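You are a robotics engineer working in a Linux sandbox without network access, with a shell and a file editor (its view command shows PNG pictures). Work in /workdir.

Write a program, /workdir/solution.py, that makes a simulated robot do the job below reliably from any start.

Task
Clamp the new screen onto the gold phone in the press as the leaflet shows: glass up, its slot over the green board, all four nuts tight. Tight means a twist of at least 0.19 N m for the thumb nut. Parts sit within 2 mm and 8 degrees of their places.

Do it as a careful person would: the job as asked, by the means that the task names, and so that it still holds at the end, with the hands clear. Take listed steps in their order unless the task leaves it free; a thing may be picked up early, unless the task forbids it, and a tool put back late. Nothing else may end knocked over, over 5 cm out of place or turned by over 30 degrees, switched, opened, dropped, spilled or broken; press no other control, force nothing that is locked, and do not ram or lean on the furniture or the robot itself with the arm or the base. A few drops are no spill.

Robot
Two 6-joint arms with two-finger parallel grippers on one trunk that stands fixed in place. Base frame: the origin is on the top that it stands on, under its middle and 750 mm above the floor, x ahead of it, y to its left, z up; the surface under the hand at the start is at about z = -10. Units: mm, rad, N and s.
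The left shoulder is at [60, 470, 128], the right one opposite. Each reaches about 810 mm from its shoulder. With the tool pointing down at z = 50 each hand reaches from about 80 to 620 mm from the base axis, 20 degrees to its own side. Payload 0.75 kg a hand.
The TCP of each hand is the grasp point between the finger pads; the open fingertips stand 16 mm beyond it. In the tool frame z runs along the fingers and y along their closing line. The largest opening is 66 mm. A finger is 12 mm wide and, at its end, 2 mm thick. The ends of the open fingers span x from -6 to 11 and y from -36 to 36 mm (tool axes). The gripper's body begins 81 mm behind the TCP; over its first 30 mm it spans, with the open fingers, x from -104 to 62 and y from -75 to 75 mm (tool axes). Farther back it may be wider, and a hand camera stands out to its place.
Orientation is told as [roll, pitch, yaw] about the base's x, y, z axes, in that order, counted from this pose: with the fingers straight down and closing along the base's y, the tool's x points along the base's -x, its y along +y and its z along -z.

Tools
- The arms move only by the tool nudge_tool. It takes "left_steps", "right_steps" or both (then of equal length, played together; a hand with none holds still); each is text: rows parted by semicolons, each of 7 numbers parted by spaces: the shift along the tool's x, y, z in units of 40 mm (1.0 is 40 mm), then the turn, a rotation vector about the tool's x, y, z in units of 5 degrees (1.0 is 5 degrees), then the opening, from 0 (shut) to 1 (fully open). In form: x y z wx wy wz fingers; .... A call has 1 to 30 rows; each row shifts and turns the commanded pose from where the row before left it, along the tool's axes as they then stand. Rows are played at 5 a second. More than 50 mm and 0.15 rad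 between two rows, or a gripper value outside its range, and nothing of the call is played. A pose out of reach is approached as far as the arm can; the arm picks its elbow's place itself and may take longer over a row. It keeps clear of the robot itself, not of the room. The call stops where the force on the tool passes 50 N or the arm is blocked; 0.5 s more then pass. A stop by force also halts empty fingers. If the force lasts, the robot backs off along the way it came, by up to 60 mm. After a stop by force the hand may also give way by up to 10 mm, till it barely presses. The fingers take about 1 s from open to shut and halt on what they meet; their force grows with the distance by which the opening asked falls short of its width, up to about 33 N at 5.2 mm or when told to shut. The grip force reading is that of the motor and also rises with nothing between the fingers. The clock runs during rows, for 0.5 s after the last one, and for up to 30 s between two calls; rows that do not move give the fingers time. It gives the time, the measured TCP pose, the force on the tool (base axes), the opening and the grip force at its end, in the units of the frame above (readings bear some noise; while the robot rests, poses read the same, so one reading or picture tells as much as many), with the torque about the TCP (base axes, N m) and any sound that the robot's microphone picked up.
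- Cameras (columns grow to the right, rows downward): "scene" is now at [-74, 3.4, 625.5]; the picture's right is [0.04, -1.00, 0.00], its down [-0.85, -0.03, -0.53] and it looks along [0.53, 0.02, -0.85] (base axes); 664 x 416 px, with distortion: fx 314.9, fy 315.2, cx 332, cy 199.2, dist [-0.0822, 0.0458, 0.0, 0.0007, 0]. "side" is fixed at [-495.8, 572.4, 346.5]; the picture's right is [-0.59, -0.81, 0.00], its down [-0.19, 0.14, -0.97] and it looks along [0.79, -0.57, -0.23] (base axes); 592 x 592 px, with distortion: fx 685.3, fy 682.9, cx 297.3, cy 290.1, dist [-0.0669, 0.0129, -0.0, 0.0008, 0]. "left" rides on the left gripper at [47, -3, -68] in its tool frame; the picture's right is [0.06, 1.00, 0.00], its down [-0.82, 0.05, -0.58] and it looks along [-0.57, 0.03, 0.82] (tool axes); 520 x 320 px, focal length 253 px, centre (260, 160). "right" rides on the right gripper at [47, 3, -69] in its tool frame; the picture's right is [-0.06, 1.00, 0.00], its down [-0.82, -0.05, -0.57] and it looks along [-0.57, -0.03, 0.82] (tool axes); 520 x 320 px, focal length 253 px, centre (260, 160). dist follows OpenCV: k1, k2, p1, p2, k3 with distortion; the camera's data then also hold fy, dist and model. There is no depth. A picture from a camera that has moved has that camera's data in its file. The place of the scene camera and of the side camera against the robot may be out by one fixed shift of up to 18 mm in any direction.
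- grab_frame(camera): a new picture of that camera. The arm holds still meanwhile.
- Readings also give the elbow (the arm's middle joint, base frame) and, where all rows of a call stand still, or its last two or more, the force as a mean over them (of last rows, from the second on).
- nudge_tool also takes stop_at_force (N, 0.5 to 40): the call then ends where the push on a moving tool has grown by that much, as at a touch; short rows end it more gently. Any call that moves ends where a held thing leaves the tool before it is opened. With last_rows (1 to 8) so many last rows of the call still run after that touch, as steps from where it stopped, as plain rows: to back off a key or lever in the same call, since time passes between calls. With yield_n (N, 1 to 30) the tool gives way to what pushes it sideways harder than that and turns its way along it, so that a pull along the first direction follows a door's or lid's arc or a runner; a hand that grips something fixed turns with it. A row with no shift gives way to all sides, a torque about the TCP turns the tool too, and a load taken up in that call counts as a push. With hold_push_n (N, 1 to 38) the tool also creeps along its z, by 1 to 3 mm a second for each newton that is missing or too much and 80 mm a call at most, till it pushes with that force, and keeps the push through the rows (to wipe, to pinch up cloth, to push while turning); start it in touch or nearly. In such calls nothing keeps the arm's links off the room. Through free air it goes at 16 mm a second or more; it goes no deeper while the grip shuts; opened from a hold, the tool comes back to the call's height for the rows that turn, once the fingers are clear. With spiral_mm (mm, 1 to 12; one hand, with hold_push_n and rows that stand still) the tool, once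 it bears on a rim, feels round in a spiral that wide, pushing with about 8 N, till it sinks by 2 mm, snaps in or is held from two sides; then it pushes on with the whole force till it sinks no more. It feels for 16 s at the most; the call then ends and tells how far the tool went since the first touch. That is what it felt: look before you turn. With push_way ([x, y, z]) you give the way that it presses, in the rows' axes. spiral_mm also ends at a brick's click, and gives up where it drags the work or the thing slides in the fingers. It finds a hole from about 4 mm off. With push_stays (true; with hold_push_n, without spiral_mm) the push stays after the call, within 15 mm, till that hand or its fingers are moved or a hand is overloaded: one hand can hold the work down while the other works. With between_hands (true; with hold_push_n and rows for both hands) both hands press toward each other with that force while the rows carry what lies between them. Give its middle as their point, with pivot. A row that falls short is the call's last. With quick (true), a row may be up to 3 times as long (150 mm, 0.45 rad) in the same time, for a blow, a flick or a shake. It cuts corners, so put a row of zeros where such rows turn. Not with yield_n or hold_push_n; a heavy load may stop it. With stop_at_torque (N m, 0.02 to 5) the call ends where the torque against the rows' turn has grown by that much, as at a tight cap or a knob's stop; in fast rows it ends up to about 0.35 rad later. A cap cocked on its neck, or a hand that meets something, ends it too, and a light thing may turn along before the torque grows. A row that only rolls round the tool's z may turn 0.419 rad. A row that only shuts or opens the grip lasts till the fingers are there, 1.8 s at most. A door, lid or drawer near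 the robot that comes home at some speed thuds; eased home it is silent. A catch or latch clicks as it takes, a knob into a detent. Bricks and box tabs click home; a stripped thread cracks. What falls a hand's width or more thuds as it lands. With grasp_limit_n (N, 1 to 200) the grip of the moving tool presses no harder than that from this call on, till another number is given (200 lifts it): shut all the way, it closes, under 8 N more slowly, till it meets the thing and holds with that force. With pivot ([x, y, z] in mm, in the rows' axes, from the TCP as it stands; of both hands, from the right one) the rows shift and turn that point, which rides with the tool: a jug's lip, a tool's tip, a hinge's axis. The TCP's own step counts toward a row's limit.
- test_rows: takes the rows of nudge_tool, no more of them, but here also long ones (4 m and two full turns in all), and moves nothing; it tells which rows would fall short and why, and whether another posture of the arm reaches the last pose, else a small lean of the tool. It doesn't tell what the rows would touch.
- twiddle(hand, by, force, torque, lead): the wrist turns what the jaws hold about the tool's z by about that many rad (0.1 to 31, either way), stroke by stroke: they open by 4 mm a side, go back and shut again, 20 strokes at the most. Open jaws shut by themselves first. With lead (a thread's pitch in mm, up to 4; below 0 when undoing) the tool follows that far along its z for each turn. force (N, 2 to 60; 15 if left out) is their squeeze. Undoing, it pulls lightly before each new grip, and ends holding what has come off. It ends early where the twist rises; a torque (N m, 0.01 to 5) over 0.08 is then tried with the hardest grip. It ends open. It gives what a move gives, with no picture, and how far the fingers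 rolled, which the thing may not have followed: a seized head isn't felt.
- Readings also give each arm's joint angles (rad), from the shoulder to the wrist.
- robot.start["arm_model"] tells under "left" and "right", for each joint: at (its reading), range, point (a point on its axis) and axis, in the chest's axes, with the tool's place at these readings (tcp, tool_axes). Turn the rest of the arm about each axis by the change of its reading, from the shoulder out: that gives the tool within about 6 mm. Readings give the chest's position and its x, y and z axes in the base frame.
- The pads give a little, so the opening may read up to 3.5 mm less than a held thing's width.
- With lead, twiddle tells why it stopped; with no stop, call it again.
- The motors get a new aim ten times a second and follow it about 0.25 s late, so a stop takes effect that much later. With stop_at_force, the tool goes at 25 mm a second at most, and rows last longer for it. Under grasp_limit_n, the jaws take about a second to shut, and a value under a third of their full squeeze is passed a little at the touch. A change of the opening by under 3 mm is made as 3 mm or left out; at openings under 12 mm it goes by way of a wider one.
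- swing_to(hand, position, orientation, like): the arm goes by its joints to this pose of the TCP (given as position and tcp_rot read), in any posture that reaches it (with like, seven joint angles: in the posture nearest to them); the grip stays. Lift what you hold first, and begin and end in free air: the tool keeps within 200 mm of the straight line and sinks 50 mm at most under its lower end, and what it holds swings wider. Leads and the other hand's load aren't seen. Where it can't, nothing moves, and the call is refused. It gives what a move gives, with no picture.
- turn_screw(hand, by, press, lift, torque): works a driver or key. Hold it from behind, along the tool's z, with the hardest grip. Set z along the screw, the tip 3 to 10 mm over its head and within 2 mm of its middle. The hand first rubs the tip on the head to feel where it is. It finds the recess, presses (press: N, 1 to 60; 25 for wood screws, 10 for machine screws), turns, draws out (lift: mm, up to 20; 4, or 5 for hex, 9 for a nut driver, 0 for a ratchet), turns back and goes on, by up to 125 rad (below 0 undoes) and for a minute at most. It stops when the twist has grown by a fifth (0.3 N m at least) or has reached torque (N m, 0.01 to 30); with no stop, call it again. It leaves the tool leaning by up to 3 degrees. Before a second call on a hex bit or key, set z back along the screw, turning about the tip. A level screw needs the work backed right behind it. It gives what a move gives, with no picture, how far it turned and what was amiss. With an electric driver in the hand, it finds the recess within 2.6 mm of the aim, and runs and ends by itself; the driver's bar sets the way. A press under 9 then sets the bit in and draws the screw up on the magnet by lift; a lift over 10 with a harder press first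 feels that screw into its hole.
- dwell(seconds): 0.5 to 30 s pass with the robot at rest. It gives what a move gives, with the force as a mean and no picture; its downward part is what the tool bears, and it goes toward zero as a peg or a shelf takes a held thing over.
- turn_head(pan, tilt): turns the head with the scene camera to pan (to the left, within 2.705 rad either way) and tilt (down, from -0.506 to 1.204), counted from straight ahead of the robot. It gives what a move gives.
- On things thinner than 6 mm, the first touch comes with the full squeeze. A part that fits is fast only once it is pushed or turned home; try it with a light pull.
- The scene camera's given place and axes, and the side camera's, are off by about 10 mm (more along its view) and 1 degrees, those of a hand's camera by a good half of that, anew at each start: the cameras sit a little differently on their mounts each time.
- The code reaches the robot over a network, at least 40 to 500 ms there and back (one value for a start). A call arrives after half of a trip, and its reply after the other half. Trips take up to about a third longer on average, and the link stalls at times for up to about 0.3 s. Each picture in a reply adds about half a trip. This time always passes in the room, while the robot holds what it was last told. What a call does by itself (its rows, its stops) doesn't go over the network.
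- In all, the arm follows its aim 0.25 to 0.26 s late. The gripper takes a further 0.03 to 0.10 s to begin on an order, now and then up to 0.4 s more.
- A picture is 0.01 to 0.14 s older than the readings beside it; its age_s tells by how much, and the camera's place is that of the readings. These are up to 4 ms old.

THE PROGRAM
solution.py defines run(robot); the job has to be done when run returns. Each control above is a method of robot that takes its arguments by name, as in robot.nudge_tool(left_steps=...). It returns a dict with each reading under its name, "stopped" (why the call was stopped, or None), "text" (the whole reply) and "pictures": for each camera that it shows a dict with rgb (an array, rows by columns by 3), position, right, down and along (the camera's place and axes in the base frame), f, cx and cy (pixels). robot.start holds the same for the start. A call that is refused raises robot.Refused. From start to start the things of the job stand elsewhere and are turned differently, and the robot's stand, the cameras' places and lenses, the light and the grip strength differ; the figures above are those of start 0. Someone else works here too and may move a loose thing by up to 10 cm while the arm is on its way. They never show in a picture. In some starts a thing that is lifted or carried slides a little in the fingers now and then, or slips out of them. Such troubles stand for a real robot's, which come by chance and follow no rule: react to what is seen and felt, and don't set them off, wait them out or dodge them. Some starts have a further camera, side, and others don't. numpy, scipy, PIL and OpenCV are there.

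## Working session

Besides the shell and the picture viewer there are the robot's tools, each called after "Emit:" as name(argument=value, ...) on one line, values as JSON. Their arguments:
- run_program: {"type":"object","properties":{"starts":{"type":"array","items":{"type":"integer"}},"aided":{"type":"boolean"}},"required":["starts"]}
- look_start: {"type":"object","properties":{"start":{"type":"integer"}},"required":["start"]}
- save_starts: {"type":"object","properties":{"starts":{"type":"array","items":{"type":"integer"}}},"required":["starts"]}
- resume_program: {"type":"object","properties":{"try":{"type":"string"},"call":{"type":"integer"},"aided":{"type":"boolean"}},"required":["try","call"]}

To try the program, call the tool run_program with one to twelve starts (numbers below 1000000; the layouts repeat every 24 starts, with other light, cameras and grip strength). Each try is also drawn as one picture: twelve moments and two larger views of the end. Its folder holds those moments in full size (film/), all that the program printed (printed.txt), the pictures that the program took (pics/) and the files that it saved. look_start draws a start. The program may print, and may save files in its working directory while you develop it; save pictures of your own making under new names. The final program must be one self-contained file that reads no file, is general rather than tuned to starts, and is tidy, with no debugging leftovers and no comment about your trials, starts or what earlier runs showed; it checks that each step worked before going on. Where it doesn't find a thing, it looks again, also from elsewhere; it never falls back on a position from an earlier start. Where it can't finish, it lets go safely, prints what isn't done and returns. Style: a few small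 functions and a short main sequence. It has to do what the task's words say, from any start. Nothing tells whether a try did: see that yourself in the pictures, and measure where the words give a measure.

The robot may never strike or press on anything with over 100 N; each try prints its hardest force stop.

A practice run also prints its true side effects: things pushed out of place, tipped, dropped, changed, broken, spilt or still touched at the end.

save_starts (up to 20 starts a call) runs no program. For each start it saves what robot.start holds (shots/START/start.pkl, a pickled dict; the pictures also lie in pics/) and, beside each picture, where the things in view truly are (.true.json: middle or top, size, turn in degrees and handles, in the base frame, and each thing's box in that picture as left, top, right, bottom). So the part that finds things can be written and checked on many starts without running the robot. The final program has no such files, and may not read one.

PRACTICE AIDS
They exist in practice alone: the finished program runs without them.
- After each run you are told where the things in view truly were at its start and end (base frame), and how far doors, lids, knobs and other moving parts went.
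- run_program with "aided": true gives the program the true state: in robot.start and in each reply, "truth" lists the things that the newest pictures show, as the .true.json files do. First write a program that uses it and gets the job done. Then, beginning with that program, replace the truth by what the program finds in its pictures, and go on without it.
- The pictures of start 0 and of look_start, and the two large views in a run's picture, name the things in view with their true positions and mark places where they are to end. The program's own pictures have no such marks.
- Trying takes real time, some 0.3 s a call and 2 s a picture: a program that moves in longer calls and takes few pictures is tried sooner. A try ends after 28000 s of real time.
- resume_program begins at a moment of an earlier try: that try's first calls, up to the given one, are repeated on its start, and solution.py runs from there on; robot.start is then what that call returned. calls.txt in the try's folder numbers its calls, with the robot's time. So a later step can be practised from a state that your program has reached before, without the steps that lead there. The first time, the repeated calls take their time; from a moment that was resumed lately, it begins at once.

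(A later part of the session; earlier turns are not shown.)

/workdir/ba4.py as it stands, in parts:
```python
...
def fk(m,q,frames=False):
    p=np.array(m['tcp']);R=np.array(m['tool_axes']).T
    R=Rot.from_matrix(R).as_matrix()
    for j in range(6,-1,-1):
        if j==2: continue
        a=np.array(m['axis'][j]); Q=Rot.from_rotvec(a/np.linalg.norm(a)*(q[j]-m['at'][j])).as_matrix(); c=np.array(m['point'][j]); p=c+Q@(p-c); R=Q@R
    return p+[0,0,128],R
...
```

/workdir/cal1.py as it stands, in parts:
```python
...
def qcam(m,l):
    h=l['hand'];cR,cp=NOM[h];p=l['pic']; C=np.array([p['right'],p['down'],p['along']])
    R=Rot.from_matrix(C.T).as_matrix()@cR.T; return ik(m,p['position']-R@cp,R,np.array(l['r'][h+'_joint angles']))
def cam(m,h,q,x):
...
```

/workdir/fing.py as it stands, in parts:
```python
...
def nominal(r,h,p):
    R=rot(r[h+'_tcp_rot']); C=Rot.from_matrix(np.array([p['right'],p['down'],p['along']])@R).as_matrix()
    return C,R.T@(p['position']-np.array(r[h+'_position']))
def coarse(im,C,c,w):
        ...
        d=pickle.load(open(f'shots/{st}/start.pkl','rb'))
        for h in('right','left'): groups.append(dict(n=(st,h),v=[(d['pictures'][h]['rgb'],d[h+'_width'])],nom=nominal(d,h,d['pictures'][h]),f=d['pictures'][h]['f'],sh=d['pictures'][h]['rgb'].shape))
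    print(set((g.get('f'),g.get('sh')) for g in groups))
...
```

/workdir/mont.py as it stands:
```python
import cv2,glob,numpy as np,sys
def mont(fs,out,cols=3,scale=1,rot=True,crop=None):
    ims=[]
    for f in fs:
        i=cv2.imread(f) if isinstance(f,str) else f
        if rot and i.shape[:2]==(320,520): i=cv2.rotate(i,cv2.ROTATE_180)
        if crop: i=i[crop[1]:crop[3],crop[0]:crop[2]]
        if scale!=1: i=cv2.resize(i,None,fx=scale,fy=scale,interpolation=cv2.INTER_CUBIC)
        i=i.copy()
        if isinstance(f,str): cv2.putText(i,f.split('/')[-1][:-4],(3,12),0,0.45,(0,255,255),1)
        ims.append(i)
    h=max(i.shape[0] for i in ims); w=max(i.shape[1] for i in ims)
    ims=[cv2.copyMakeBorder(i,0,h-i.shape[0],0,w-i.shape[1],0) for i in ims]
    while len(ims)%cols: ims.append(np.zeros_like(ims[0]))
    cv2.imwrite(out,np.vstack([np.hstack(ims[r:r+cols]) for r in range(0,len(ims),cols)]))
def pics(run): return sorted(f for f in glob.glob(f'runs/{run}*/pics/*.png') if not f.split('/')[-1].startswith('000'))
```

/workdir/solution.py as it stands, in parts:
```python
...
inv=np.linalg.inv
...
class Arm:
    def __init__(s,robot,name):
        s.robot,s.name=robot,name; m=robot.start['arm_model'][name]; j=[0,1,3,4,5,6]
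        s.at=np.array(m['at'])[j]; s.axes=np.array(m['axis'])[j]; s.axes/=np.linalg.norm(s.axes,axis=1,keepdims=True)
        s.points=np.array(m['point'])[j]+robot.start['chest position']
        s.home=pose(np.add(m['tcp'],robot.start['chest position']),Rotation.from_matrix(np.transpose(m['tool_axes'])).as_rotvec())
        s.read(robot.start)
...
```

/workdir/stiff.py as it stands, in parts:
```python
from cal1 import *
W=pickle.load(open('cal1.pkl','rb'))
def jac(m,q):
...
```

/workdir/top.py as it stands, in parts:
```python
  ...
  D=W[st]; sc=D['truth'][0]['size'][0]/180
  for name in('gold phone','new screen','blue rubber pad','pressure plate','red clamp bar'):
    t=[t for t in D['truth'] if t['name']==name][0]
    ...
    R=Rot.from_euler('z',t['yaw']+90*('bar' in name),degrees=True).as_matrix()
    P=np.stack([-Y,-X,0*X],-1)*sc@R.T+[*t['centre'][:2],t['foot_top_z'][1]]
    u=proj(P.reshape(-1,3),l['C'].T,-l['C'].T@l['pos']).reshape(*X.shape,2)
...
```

```bash
cd /workdir
df -h /workdir | tail -1
mkdir -p src; cat > src/a_core.py <<'E'
"""Clamp a new screen onto a phone in a screw press, in the order of the press's leaflet.

Lengths are in mm and angles in rad. Poses are 4 x 4 matrices. A part's frame lies at the middle of
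its underside. A hand's frame lies between the fingertips, with z toward the wrist and x away from
the hand's camera. The kit's measures are nominal; their common scale is measured at each start.
"""
import cv2
import numpy as np
from numpy import pi
from numpy.linalg import inv, norm
from scipy.optimize import least_squares
from scipy.spatial.transform import Rotation


class Trouble(Exception):
    """A step did not work out."""


# ---------------------------------------------------------------- poses

def pose(place=(0, 0, 0), turn=(0, 0, 0)):
    frame = np.eye(4)
    frame[:3, :3] = cv2.Rodrigues(np.array(turn, float))[0]
    frame[:3, 3] = place
    return frame


def level(place, yaw=0.0):
    return pose(place, (0, 0, yaw))


def from_axes(place, axes):
    return pose(place, Rotation.from_matrix(np.transpose(axes)).as_rotvec())


def twist(frame):
    return np.r_[frame[:3, 3], Rotation.from_matrix(frame[:3, :3]).as_rotvec()]


def apply(frame, points):
    return np.asarray(points) @ frame[:3, :3].T + frame[:3, 3]


def raised(frame, height):
    return pose((0, 0, height)) @ frame


def bearing(vector):
    return np.arctan2(vector[1], vector[0])


def wrapped(angle):
    return (angle + pi) % (2 * pi) - pi


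def apart(a, b):
    return norm(a[:2, 3] - b[:2, 3])


# ---------------------------------------------------------------- shapes

DARK = np.array([-1, -1, -1]) / 3
GOLD = np.array([0.5, 0.3, -0.8])
BLUE = np.array([-0.5, -0.2, 0.7])
RED = np.array([0.8, -0.7, -0.1])
GREEN = np.array([-0.6, 0.8, -0.2])

DECK = 14
HOLES = [(68.5, 0), (50, 36), (50, -36), (-50, 36), (-50, -36), (-68.5, 0)]
STUDS = [(31, 48), (-31, -48), (31, -48), (-31, 48)]
STUD_TOP = 72
SLABS = {"phone": (124, 59, 8), "screen": (123.5, 58.5, 2.4), "pad": (123, 58, 6),
         "plate": (123, 58, 10), "bar": (122, 18, 10)}
ROUNDS = {"peg": [(9, 6), (30, 6), (36, 3.7)], "washer": [(0, 10), (6, 10)],
          "nut": [(3, 13), (12, 13)]}


def ring(x, y, z, radius, count=24):
    turn = np.arange(count) * 2 * pi / count
    return np.c_[x + radius * np.cos(turn), y + radius * np.sin(turn), np.full(count, z)]


def oblong(length, width, z, radius=0.01, x=0.0):
    turn = (np.arange(4)[:, None] + np.linspace(0, 1, 5)).ravel() * pi / 2
    signs = np.repeat([(1, 1), (-1, 1), (-1, -1), (1, -1)], 5, axis=0)
    corners = signs * (length / 2 - radius, width / 2 - radius) + (x, 0)
    return np.c_[corners + radius * np.c_[np.cos(turn), np.sin(turn)], np.full(20, z)]


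def edges(line, colour, count, closed=True):
    """Rows of point, tangent and the colour that the line's left side has more of."""
    line = np.vstack([line, line[:1]]) if closed else np.array(line, float)
    steps = np.diff(line, axis=0)
    ends = np.cumsum(norm(steps, axis=1))
    along = (np.arange(count) + 0.5) / count * ends[-1]
    index = np.searchsorted(ends, along)
    tangents = steps[index] / norm(steps[index], axis=1, keepdims=True)
    points = line[index + 1] - tangents * (ends[index] - along)[:, None]
    return np.c_[points, tangents, np.tile(colour, (count, 1))]


def silhouette(points, eye):
    """The points that bound a convex body, anticlockwise as the eye sees them."""
    back = (eye - points.mean(0)) / norm(eye - points.mean(0))
    across = np.cross((0.1, 1, 0.2), back)
    rays = (points - eye) / ((eye - points) @ back)[:, None]
    plane = np.c_[rays @ across, rays @ np.cross(back, across)]
    return points[cv2.convexHull(np.float32(plane * 1000), returnPoints=False).ravel()]


def body(kind):
    if kind in ROUNDS:
        return np.vstack([ring(0, 0, z, radius) for z, radius in ROUNDS[kind]])
    length, width, height = SLABS[kind]
    return np.vstack([oblong(length, width, z, 1 if kind == "bar" else 8) for z in (0, height)])


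def press_edges(eye):
    found = [edges(oblong(180, 124, DECK), 0.3 * DARK + BLUE, 120),
             edges(oblong(116, 52, DECK + 2), DARK, 60)]
    found += [edges(ring(x, y, DECK, 2.95), DARK, 10) for x, y in HOLES]
    for x, y in STUDS:
        side = np.cross((0, 0, 1), eye - (x, y, 0))
        side *= 4.05 / norm(side)
        low, high = np.array([x, y, DECK + 35]), np.array([x, y, DECK + 47])
        found += [edges([low + side, high + side], -DARK, 5, False),
                  edges([high - side, low - side], -DARK, 5, False)]
    return found


def outline(kind, eye):
    """The edges of a thing that an eye in its frame sees."""
    if kind == "press":
        return np.vstack(press_edges(eye))
    top = body(kind)[:, 2].max()
    if kind in ROUNDS:
        found = [edges(silhouette(body(kind), eye), DARK if kind == "nut" else GOLD, 48)]
        if kind != "peg":
            found.append(edges(ring(0, 0, top, 4.3), DARK, 16))
    elif kind == "phone":
        found = [edges(oblong(118, 54, top, 6), DARK, 48), edges(oblong(113, 48.7, top, 4), -DARK, 48),
                 edges(oblong(67.5, 40.2, top, 1, -11.6), DARK, 32),
                 edges(oblong(22.7, 43.5, top, x=43.2), GREEN, 24)]
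    elif kind == "screen":
        found = [edges(body(kind)[20:], BLUE - DARK, 60), edges(oblong(92, 51.5, top), DARK, 60),
                 edges(oblong(2.6, 19, top, 1.2, 53.8), DARK, 14)]
    elif kind == "bar":
        found = [edges(silhouette(body(kind), eye), RED, 70)]
        found += [edges(ring(x, 0, top, 4.3), DARK, 12) for x in (-48, 48)]
    else:
        found = [edges(body(kind)[20:], BLUE - 0.4 * DARK * (kind == "plate"), 90)]
    return np.vstack(found)


def finger_corners(width, side, up):
    """A finger's section, up from its tip: near outer, near inner, far inner and far outer corner."""
    near, far = -8.25 - 0.2 * up, 1.7 + 0.362 * up
    inner, outer = side * (width / 2 + 0.1 * up), side * (width / 2 + 1.65 + 0.436 * up)
    return np.array([(near, outer, up), (near, inner, up), (far, inner, up), (far, outer, up)])


def finger_edges(width):
    found = []
    for side in (1, -1):
        tip, root = finger_corners(width, side, 0), finger_corners(width, side, 36)
        for line, count in (([root[0], tip[0]], 24), (tip[1:3], 10), ([tip[2], root[2]], 24)):
            found.append(edges(line[::-side], DARK, count, False))
    return np.vstack(found)


# ---------------------------------------------------------------- pictures

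class View:
    """A picture with the pose of its camera."""

    def __init__(self, picture, camera):
        self.rgb = cv2.GaussianBlur(np.float32(picture["rgb"]), (0, 0), 0.7) + 12
        self.log = np.log(self.rgb)
        self.camera, self.eye = camera, camera[:3, 3]
        self.focal = np.array([picture["f"], picture.get("fy", picture["f"])])
        self.centre = np.array([picture["cx"], picture["cy"]]) - 0.5
        self.lens = picture.get("dist", (0, 0))
        self.free = np.zeros(self.rgb.shape[:2], np.float32)
        self.free[2:-2, 2:-2] = 1

    def pixels(self, points):
        local = apply(inv(self.camera), points)
        flat = local[..., :2] / np.maximum(local[..., 2:], 1)
        square = np.minimum((flat ** 2).sum(-1, keepdims=True), 2)
        return flat * (1 + self.lens[0] * square + self.lens[1] * square ** 2) * self.focal + self.centre

    @staticmethod
    def read(image, pixels):
        """The image's values at these pixels; zero outside it."""
        spots = np.float32(pixels).reshape(-1, 2)
        padded = np.resize(spots, (len(spots) // 512 + 1, 512, 2))
        values = cv2.remap(image, padded, None, cv2.INTER_LINEAR).reshape(-1, *image.shape[2:])
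        return values[:len(spots)].reshape(pixels.shape[:-1] + image.shape[2:])

    def hide(self, points):
        """Leaves what lies behind this convex body out of all fits."""
        hull = cv2.convexHull(np.int32(np.clip(self.pixels(points), -9999, 9999)))
        cv2.fillConvexPoly(self.free, hull, 0)
        cv2.polylines(self.free, [hull], True, 0, 7)

    def edge_gaps(self, spots, normals, colours, reach):
        """How far along each normal an edge lies, which spots are in view and which have an edge."""
        steps = np.arange(-reach - 1, reach + 1.1, 0.5)
        strip = self.read(self.rgb, spots[:, None] + steps[:, None] * normals[:, None])
        slope = (strip[:, :-2] - strip[:, 2:]) / (strip.mean(1, keepdims=True) + 1)
        strength, steps = np.einsum("nsc,nc->ns", slope, colours), steps[1:-1]
        low, mid, high = strength[:, :-2], strength[:, 1:-1], strength[:, 2:]
        peaks = mid * (mid >= low) * (mid >= high) * np.exp(-0.5 * (steps[1:-1] / reach) ** 2)
        best = np.arange(len(spots)), peaks.argmax(1)
        shift = (low - high)[best] / np.minimum((low - 2 * mid + high)[best], -1e-9) / 4
        gaps = steps[1:-1][best[1]] + np.clip(shift, -0.5, 0.5)
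        seen = self.read(self.free, spots) > 0.99
        return gaps, seen, seen & (peaks[best] > 0.02)

    def fit(self, shape, guess, spread, reaches=(5, 3, 2, 2), about=None):
        """The pose near the guess at which a shape's edges meet the picture's, and the share that do.

        spread is the guess's uncertainty as a twist in its own frame, or in the frame `about`.
        """
        about = guess if about is None else about
        inside, prior, state = inv(about) @ guess, 1 / np.square(spread), np.zeros(6)

        def placed(x):
            return about @ pose(x[:3], x[3:]) @ inside

        for reach in reaches:
            rows = shape(apply(inv(placed(state)), self.eye))
            spots = self.pixels(apply(placed(state), rows[:, :3]))
            along = self.pixels(apply(placed(state), rows[:, :3] + 0.1 * rows[:, 3:6])) - spots
            normals = along[:, ::-1] * (-1, 1) / (norm(along, axis=1, keepdims=True) + 1e-9)
            gaps, seen, found = self.edge_gaps(spots, normals, rows[:, 6:], reach)
            slopes = np.transpose([((self.pixels(apply(placed(state + step), rows[:, :3])) - spots)
                                    * normals).sum(1) for step in np.eye(6) * 1e-4]) * 1e4
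            step = np.zeros(6)
            for _ in range(8):
                weights = found / (1 + ((gaps - slopes @ step) * 4 / reach) ** 2)
                weights *= 4 * min(1, 30 / (weights.sum() + 1))
                step = np.linalg.solve(slopes.T * weights @ slopes + np.diag(prior),
                                       slopes.T * weights @ gaps - prior * state)
            state += step
        met = found & (abs(gaps - slopes @ step) < 0.9)
        return placed(state), met.sum() / max(seen.sum(), 0.35 * len(rows))

    def match(self, rows, places, yaws, gap):
        """Scores a shape's edges at many level poses by the contrast found gap mm to either side."""
        points, colours = rows[:, :3], np.float32(rows[:, 6:])
        inward = np.cross(apply(inv(level(places[0], yaws[0])), self.eye) - points, rows[:, 3:6])
        inward *= gap / norm(inward, axis=1, keepdims=True)
        pairs, scores = np.array([points + inward, points - inward]), []
        for start in range(0, len(places), 2000):
            yaw = yaws[start:start + 2000, None, None]
            x, y, z = np.moveaxis(pairs, -1, 0)
            turned = np.stack([np.cos(yaw) * x - np.sin(yaw) * y, np.sin(yaw) * x + np.cos(yaw) * y,
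                               z + 0 * yaw], -1)
            spots = self.pixels(turned + places[start:start + 2000, None, None])
            values, seen = self.read(self.log, spots), self.read(self.free, spots).min(1) > 0.99
            contrast = np.tanh(((values[:, 0] - values[:, 1]) * colours).sum(-1) / 0.2)
            scores.append((contrast * seen).sum(1) / np.maximum(seen.sum(1), 0.6 * len(rows)))
        return np.concatenate(scores)


# ---------------------------------------------------------------- arms

TIPS = pose((0, 0, 16), (0, pi, 0))
MOUNTS = {"left": pose((46.2, -3.08, -68.62), (-0.4901, -0.4617, 1.4593)),
          "right": pose((46.1, 2.78, -67.53), (-0.4689, -0.4979, 1.5741))}
FULL_OPENING = 66


def camera_of(picture):
    return from_axes(picture["position"], [picture[axis] for axis in ("right", "down", "along")])


class Arm:
    """An arm with the errors of its joints' zeros and of its camera's mount taken out."""

    def __init__(self, robot, name):
        model, used = robot.start["arm_model"][name], [0, 1, 3, 4, 5, 6]
        chest = np.array(robot.start["chest position"])
        self.robot, self.name, self.side = robot, name, 1 if name == "left" else -1
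        self.zero, self.axes = np.array(model["at"])[used], np.array(model["axis"])[used]
        self.axes /= norm(self.axes, axis=1, keepdims=True)
        self.pivots = np.array(model["point"])[used] + chest
        self.home = from_axes(model["tcp"] + chest, model["tool_axes"]) @ TIPS
        self.mount = inv(TIPS) @ MOUNTS[name]
        self.offsets, self.lead, self.opening = np.zeros(6), np.zeros(6), FULL_OPENING
        self.note(robot.start)

    def forward(self, joints):
        """The hand's pose at these joint angles, and its Jacobian."""
        frame, axes, pivots = np.eye(4), [], []
        for axis, pivot, angle in zip(self.axes, self.pivots, joints - self.zero):
            axes.append(frame[:3, :3] @ axis)
            pivots.append(apply(frame, pivot))
            frame = frame @ pose(pivot, axis * angle) @ pose(-pivot)
        frame = frame @ self.home
        return frame, np.c_[np.cross(axes, frame[:3, 3] - pivots), axes].T

    def solve(self, target, joints):
        for _ in range(30):
            frame, jacobian = self.forward(joints)
            step = np.linalg.solve(jacobian, np.r_[(target - frame)[:3, 3], twist(target @ inv(frame))[3:]])
            joints = joints + step / max(1, abs(step).max() / 0.3)
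            if abs(step).max() < 1e-5:
                return joints
        raise Trouble("a pose is out of the %s arm's reach" % self.name)

    def note(self, reply):
        place, angles = reply[self.name + "_position"], reply[self.name + "_tcp_rot"]
        tool = pose(place, Rotation.from_euler("xyz", angles).as_rotvec()) @ pose(turn=(0, pi, 0))
        self.joints = self.solve(tool @ TIPS, np.delete(reply[self.name + "_joint angles"], 2))
        self.width, self.reply = reply[self.name + "_width"], reply

    @property
    def hand(self):
        return self.forward(self.joints + self.offsets)[0]

    def radius(self, frame):
        """How far the wrist stands out from the shoulder with the hand at this pose."""
        return norm(apply(frame, (0, 0, 216))[:2] - self.pivots[0, :2])

    def slack(self):
        """How far each joint's command has to lead it before friction lets it move."""
        return np.array([4, 1 + self.radius(self.hand) / 45, 6, 3, 4, 4]) / 1000

    def route(self, target, pace):
        """Motor angles along a straight line; the wrist rolls the way that stays within its range."""
        start, goal = self.hand, self.solve(target, self.joints + self.offsets)
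        roll = wrapped(goal[5]) - self.joints[5] - self.offsets[5]
        end = target @ pose(turn=(0, 0, -roll * (self.axes[5] @ self.home[:3, 2])))
        shift, turn = (end - start)[:3, 3], twist(inv(start) @ end)[3:]
        count = int(np.ceil(1.25 * max(norm(shift) / pace, (norm(turn) + abs(roll)) / 0.125) + 1e-9))
        path, joints = [], self.joints + self.offsets
        for share in np.arange(1, count + 1) / count:
            share -= np.sin(2 * pi * share) / (8 * pi)
            joints = self.solve(pose(shift * share) @ start @ pose(turn=turn * share), joints)
            path.append(joints - self.offsets + np.eye(6)[5] * roll * share)
        return path

    def rows(self, aims):
        tools = [self.forward(aim)[0] @ inv(TIPS) for aim in aims]
        steps = [twist(inv(a) @ b) / np.repeat([40, np.radians(5)], 3) for a, b in zip(tools, tools[1:])]
        return "; ".join(" ".join("%.5f" % value for value in (*step, self.opening / FULL_OPENING))
                         for step in steps)

    def play(self, aims, **options):
        """Leads the joints' commands through these angles, from the present command on."""
        aims = [self.joints + self.lead] + aims
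        for start in range(0, len(aims) - 1, 30):
            part = aims[start:start + 31]
            self.note(self.robot.nudge_tool(**{self.name + "_steps": self.rows(part)}, **options))
            self.lead = np.clip(part[-1] - self.joints, -self.slack(), self.slack())
            if self.reply["stopped"]:
                break

    def move(self, target, pace=35, **options):
        slack, last, lead, aims = self.slack(), self.joints, self.lead, []
        for joints in self.route(target, pace):
            lead = np.clip(lead + 8 * (joints - last), -slack, slack)
            aims.append(joints + lead)
            last = joints
        self.play(aims + aims[-1:], **options)

    def trim(self, target, point):
        """Brings a point of the hand's frame over its place at the target, by the wrist alone."""
        frame, jacobian = self.forward(self.joints + self.offsets)
        lever = frame[:3, :3] @ point
        slopes = (jacobian[:3] + np.cross(jacobian[3:].T, lever).T)[:2, 3:5]
        step = np.linalg.solve(slopes, (apply(target, point) - apply(frame, point))[:2])
        aim = self.joints + self.lead
        aim[3:5] = self.joints[3:5] + step + np.clip(8 * step, -self.slack()[3:5], self.slack()[3:5])
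        self.play([aim, aim])

    def grip(self, opening, **options):
        self.opening = min(opening, FULL_OPENING)
        self.play([self.joints + self.lead] * 2, **options)

    def snap(self):
        """A picture from the hand; its camera's place also gives the finest reading of the joints."""
        picture = self.robot.grab_frame(camera=self.name)["pictures"][self.name]
        aim = self.joints + self.lead
        self.joints = self.solve(camera_of(picture) @ inv(MOUNTS[self.name]) @ TIPS, self.joints)
        self.lead = aim - self.joints
        return picture

    def look(self):
        picture = self.snap()
        view = View(picture, self.hand @ self.mount)
        for side in (1, -1):
            corners = [finger_corners(self.width, side, up) for up in (0, 45)]
            view.hide(apply(self.hand, np.vstack(corners + [corners[1] + (-8, 0, 5)])))
        return view
E
cat > t_load.py <<'E'
import glob
exec(''.join(open(f).read() for f in sorted(glob.glob('/workdir/src/*.py'))))
import pickle,time
from mont import mont
np.set_printoptions(suppress=True,precision=2,linewidth=170)
def draw(view,items,k=2,crop=None):
    o=cv2.resize(np.uint8(np.clip((view.rgb-12)/255,0,1)**.75*255*(.6+.4*view.free[...,None]))[...,::-1],None,fx=k,fy=k,interpolation=cv2.INTER_CUBIC)
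    for it in items:
        shape,T=it[:2]; col=it[2] if len(it)>2 else (0,255,0)
        for p in view.pixels(apply(T,shape(apply(inv(T),view.eye))[:,:3])):
            if abs(p).max()<5000: cv2.circle(o,(int((p[0]+.5)*k),int((p[1]+.5)*k)),1 if k>2 else 0,col,-1)
    return o
def scaled(kind,s):
    def f(eye):
        r=outline(kind,eye/s); r[:,:3]*=s; return r
    return f
E
cat > t1.py <<'E'
from t_load import *
W=pickle.load(open('cal1.pkl','rb'))
K={'gold phone':'phone','new screen':'screen','blue rubber pad':'pad','pressure plate':'plate','red clamp bar':'bar','brass peg':'peg','yellow washer':'washer','press base':'press'}
ims=[]
for st in(0,12):
    D=W[st]; s=D['truth'][0]['size'][0]/180; z0=D['truth'][0]['foot_top_z'][0]
    for l in D['log']:
        if l['tag'] not in K: continue
        h=l['hand']; kind=K[l['tag']]; cam=np.eye(4); cam[:3,:3]=l['C']; cam[:3,3]=l['pos']
        v=View(l['pic'],cam); hand=cam@inv(inv(TIPS)@MOUNTS[h]); 
        m=MOUNTS[h].copy(); m[:3,3]+=l['x'][6:9]; m[:3,:3]=Rotation.from_rotvec(l['x'][9:12]).as_matrix()@m[:3,:3]; hand=cam@inv(m)@TIPS
        for side in (1, -1):
            corners = [finger_corners(66, side, up) for up in (0, 45)]
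            v.hide(apply(hand, np.vstack(corners + [corners[1] + (-8, 0, 5)])))
        t=min((t for t in D['truth'] if t['name']==l['tag']),key=lambda t:norm(np.subtract(t['centre'][:2],hand[:2,3])))
        if t['tilt']: continue
        g=level([*t['centre'][:2],t['foot_top_z'][0]],np.radians(t['yaw']+90*(kind=='bar')))
        T,q=v.fit(scaled(kind,s),g,[5,5,4,.005,.005,.05],(8,6,4,3,2,2))
        print(st,h[0],kind,int(hand[2,3]-z0),(T-g)[:3,3],np.degrees(twist(inv(g)@T)[3:]),'%.2f'%q)
        if hand[2,3]-z0<70 or kind=='press':
            if sum(k==(st,kind) for k,_ in ims)<1: ims.append(((st,kind),draw(v,[(scaled(kind,s),T)],2)[:520,150:890]))
mont([i for _,i in ims[:9]],'v/a.png',3,rot=False)
E
python3 t1.py | awk 'NR%1==0' | cut -c1-80 | paste - - | head -50
```

```text
/dev/vda        252G  2.2G   79G   3% /
0 r press 139 [-0.19  0.54  0.76] [0.08 0.01 0.05] 0.94	0 r press 100 [0.23 0.45 0.67] [0.09 0.07 0.09] 0.94
0 r peg 132 [  1.29  -0.35 -10.32] [-0.06  0.03  1.32] 1.00	0 r peg 94 [ 0.97 -0.9  -4.71] [-0.05  0.01 -0.35] 1.00
0 r peg 59 [ 0.72 -0.9  -3.54] [-0.05  0.   -0.29] 1.00	0 r phone 134 [-1.52 -0.33  0.52] [-0.   -0.09 -0.13] 0.98
0 r phone 98 [-0.81 -0.83 -0.09] [-0.01 -0.12 -0.13] 0.96	0 r phone 59 [-0.64 -1.21  0.64] [-0.03 -0.25 -0.22] 0.98
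0 r screen 136 [-1.53 -0.18 -0.46] [-0.01 -0.07 -0.2 ] 1.00	0 r screen 101 [-1.4  -0.59 -0.45] [-0.02 -0.14 -0.26] 1.00
0 r screen 59 [-1.45 -0.91  0.25] [ 0.   -0.24 -0.33] 1.00	0 r pad 133 [-2.51  2.19 -0.07] [0.01 0.   0.08] 1.00
0 r pad 96 [-2.88  1.16 -0.14] [ 0.01  0.03 -0.06] 1.00	0 r pad 55 [-2.96  0.64 -0.17] [ 0.02  0.06 -0.04] 1.00
0 r plate 134 [-1.67  0.08  0.  ] [ 0.    0.05 -0.7 ] 1.00	0 r plate 97 [-1.91 -0.32  0.35] [-0.   -0.11 -0.71] 1.00
0 r plate 57 [-0.94 -0.49  0.2 ] [-0.01 -0.02 -0.7 ] 0.99	0 r bar 137 [-1.53  0.09  2.31] [-0.01 -0.03 -0.45] 0.84
0 r bar 102 [-1.7  -0.47  1.66] [-0.01 -0.01 -0.47] 0.83	0 r bar 62 [-1.66 -0.46  2.44] [-0.01 -0.03 -0.55] 0.89
0 r bar 130 [-1.49  2.36  5.08] [ 0.   -0.03  0.18] 0.99	0 r bar 103 [-1.75 -0.51  0.42] [0.01 0.03 0.27] 0.79
0 r bar 61 [-1.88 -0.04  1.7 ] [-0.01 -0.08  0.1 ] 0.82	0 l press 133 [-0.05 -0.12  0.39] [0.05 0.05 0.02] 0.96
0 l press 84 [-0.15 -0.08 -0.23] [0.05 0.07 0.02] 0.90	0 l peg 131 [  3.88   0.57 -12.  ] [-0.01 -0.03  0.19] 1.00
0 l peg 97 [  4.94   0.52 -11.02] [-0.04 -0.06  1.11] 1.00	0 l peg 57 [ 2.53  0.15 -6.23] [-0.02 -0.    1.19] 1.00
0 l peg 134 [  3.23   0.22 -10.7 ] [-0.02 -0.09 -0.32] 1.00	0 l peg 93 [  4.8    0.25 -10.99] [-0.01 -0.07  0.42] 0.98
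0 l peg 57 [ 2.81 -0.34 -6.57] [ 0.   -0.05  0.4 ] 1.00	0 l peg 128 [ 4.78  0.59 -9.04] [-0.    0.03 -0.04] 1.00
0 l peg 93 [ 5.29  0.68 -6.84] [ 0.05 -0.02 -0.36] 1.00	0 l peg 52 [ 4.06  0.66 -5.82] [ 0.01  0.04 -0.04] 1.00
0 l peg 137 [  3.97  -0.55 -16.86] [0.1  0.04 0.02] 1.00	0 l peg 89 [  4.56  -1.22 -11.65] [ 0.02  0.01 -0.76] 0.94
0 l peg 59 [ 2.79 -1.5  -7.73] [ 0.01  0.06 -0.42] 0.98	0 l washer 134 [  2.05   0.11 -10.05] [-0.03 -0.   -0.09] 0.94
0 l washer 97 [ 3.13  0.04 -8.73] [-0.04 -0.   -0.77] 0.92	0 l washer 58 [ 2.52 -0.42 -8.71] [-0.04  0.    0.05] 0.92
0 l washer 135 [  1.81  -1.32 -10.86] [ 0.03 -0.03  0.67] 0.73	0 l washer 88 [ 2.6  -1.08 -8.78] [ 0.   -0.04 -0.15] 0.89
0 l washer 58 [ 2.42 -1.46 -8.62] [ 0.   -0.02 -0.69] 0.91	0 l washer 129 [  2.78   0.37 -10.98] [-0.03  0.02 -0.14] 0.94
0 l washer 96 [ 4.15  0.43 -9.39] [-0.02  0.04 -0.08] 0.95	0 l washer 56 [ 2.44  0.19 -6.41] [-0.03  0.04 -0.1 ] 0.92
12 r press 136 [-0.28  0.58  0.51] [ 0.07 -0.04  0.01] 0.98	12 r press 98 [-0.09  0.46  0.62] [ 0.    0.02 -0.02] 0.93
12 r peg 131 [ 1.24  0.56 -6.41] [-0.09  0.01 -0.67] 1.00	12 r peg 100 [ 1.44  0.23 -3.47] [ 0.03 -0.01 -0.67] 1.00
12 r phone 131 [-0.26  0.16 -0.25] [ 0.   -0.02  0.32] 0.97	12 r phone 92 [-0.18  0.26 -0.03] [ 0.01 -0.08  0.3 ] 0.97
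12 r phone 55 [-0.1   0.09  0.03] [-0.02  0.01  0.38] 0.90	12 r screen 134 [-1.26 -1.49 -1.85] [-0.   -0.04  0.17] 1.00
12 r screen 99 [-1.58 -1.39 -1.02] [-0.   -0.18  0.14] 1.00	12 r screen 57 [-1.53 -1.49 -0.65] [-0.02 -0.02  0.13] 1.00
12 r pad 130 [-3.11 -0.51 -0.64] [0.01 0.01 0.12] 1.00	12 r pad 94 [-3.49 -0.23 -0.82] [0.02 0.07 0.09] 1.00
12 r pad 53 [-3.58 -0.26 -0.93] [0.02 0.08 0.07] 1.00	12 r plate 135 [-2.29 -0.89 -0.91] [-0.   0.   0.7] 1.00
12 r plate 100 [-1.96 -1.16 -1.03] [ 0.01 -0.04  0.64] 0.97	12 r plate 58 [-1.97 -1.39 -0.76] [-0.04  0.    0.68] 1.00
12 r bar 132 [-2.89  1.08  2.78] [-0.   -0.04  0.32] 0.97	12 r bar 98 [-2.66  0.15  0.64] [ 0.   -0.07  0.35] 0.94
12 r bar 57 [-3.36 -4.41 -5.47] [-0.01  0.1   0.39] 0.91	12 l press 138 [ 0.33 -0.53  0.35] [-0.03  0.08 -0.02] 0.95
12 l press 88 [-0.11 -0.32  0.15] [-0.02  0.04 -0.07] 0.95	12 l peg 132 [ -3.78   0.99 -10.56] [-0.03  0.16 -0.43] 0.96
12 l peg 93 [-4.41 -0.05 -6.95] [-0.02  0.01 -0.58] 1.00	12 l peg 55 [-4.26 -0.04  6.64] [-0.08  0.02 -0.3 ] 0.46
12 l peg 135 [-1.14  0.7  -8.03] [ 0.06  0.08 -0.37] 1.00	12 l peg 98 [-1.07  0.67 -6.11] [-0.04  0.05 -0.62] 1.00
12 l peg 57 [-2.    0.46 -4.32] [ 0.02  0.09 -0.29] 1.00	12 l peg 132 [ 1.   -0.69 -7.45] [ 0.01  0.1  -0.51] 0.98
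12 l peg 95 [ 0.7  -0.78 -5.01] [0.09 0.04 0.33] 0.98	12 l peg 53 [-0.58 -0.73 -3.26] [0.1  0.09 0.02] 1.00
12 l peg 131 [-3.22  1.53 -8.35] [-0.09  0.05 -0.61] 1.00	12 l peg 95 [-2.64  0.98 -6.98] [-0.06  0.03 -0.42] 0.94
12 l peg 55 [-3.66  0.77 -4.71] [-0.1   0.05  0.11] 1.00	12 l peg 133 [ 0.33  0.01 -7.72] [0.04 0.15 0.06] 1.00
12 l peg 94 [ 0.65  0.17 -5.55] [-0.12  0.   -0.17] 0.96	12 l peg 57 [-0.56 -0.1  -4.31] [-0.1   0.09 -0.35] 0.98
12 l peg 135 [ 1.02 -1.04 -5.5 ] [-0.11  0.    0.62] 1.00	12 l peg 99 [ 0.77 -1.06 -2.56] [0.06 0.01 0.67] 0.98
12 l washer 134 [  0.24   0.23 -16.41] [ 0.03 -0.03 -0.83] 0.89	12 l washer 93 [  0.6    0.01 -11.75] [-0.01 -0.03  0.17] 0.89
12 l washer 55 [-0.69  0.06 -8.54] [-0.04 -0.    0.96] 0.84	12 l washer 129 [ -0.21   0.49 -16.24] [-0.03  0.01  0.28] 0.86
12 l washer 89 [  0.45   0.29 -12.05] [-0.01  0.03  0.63] 0.84	12 l washer 56 [-1.47  0.07 -8.  ] [-0.04  0.   -0.01] 0.78
```

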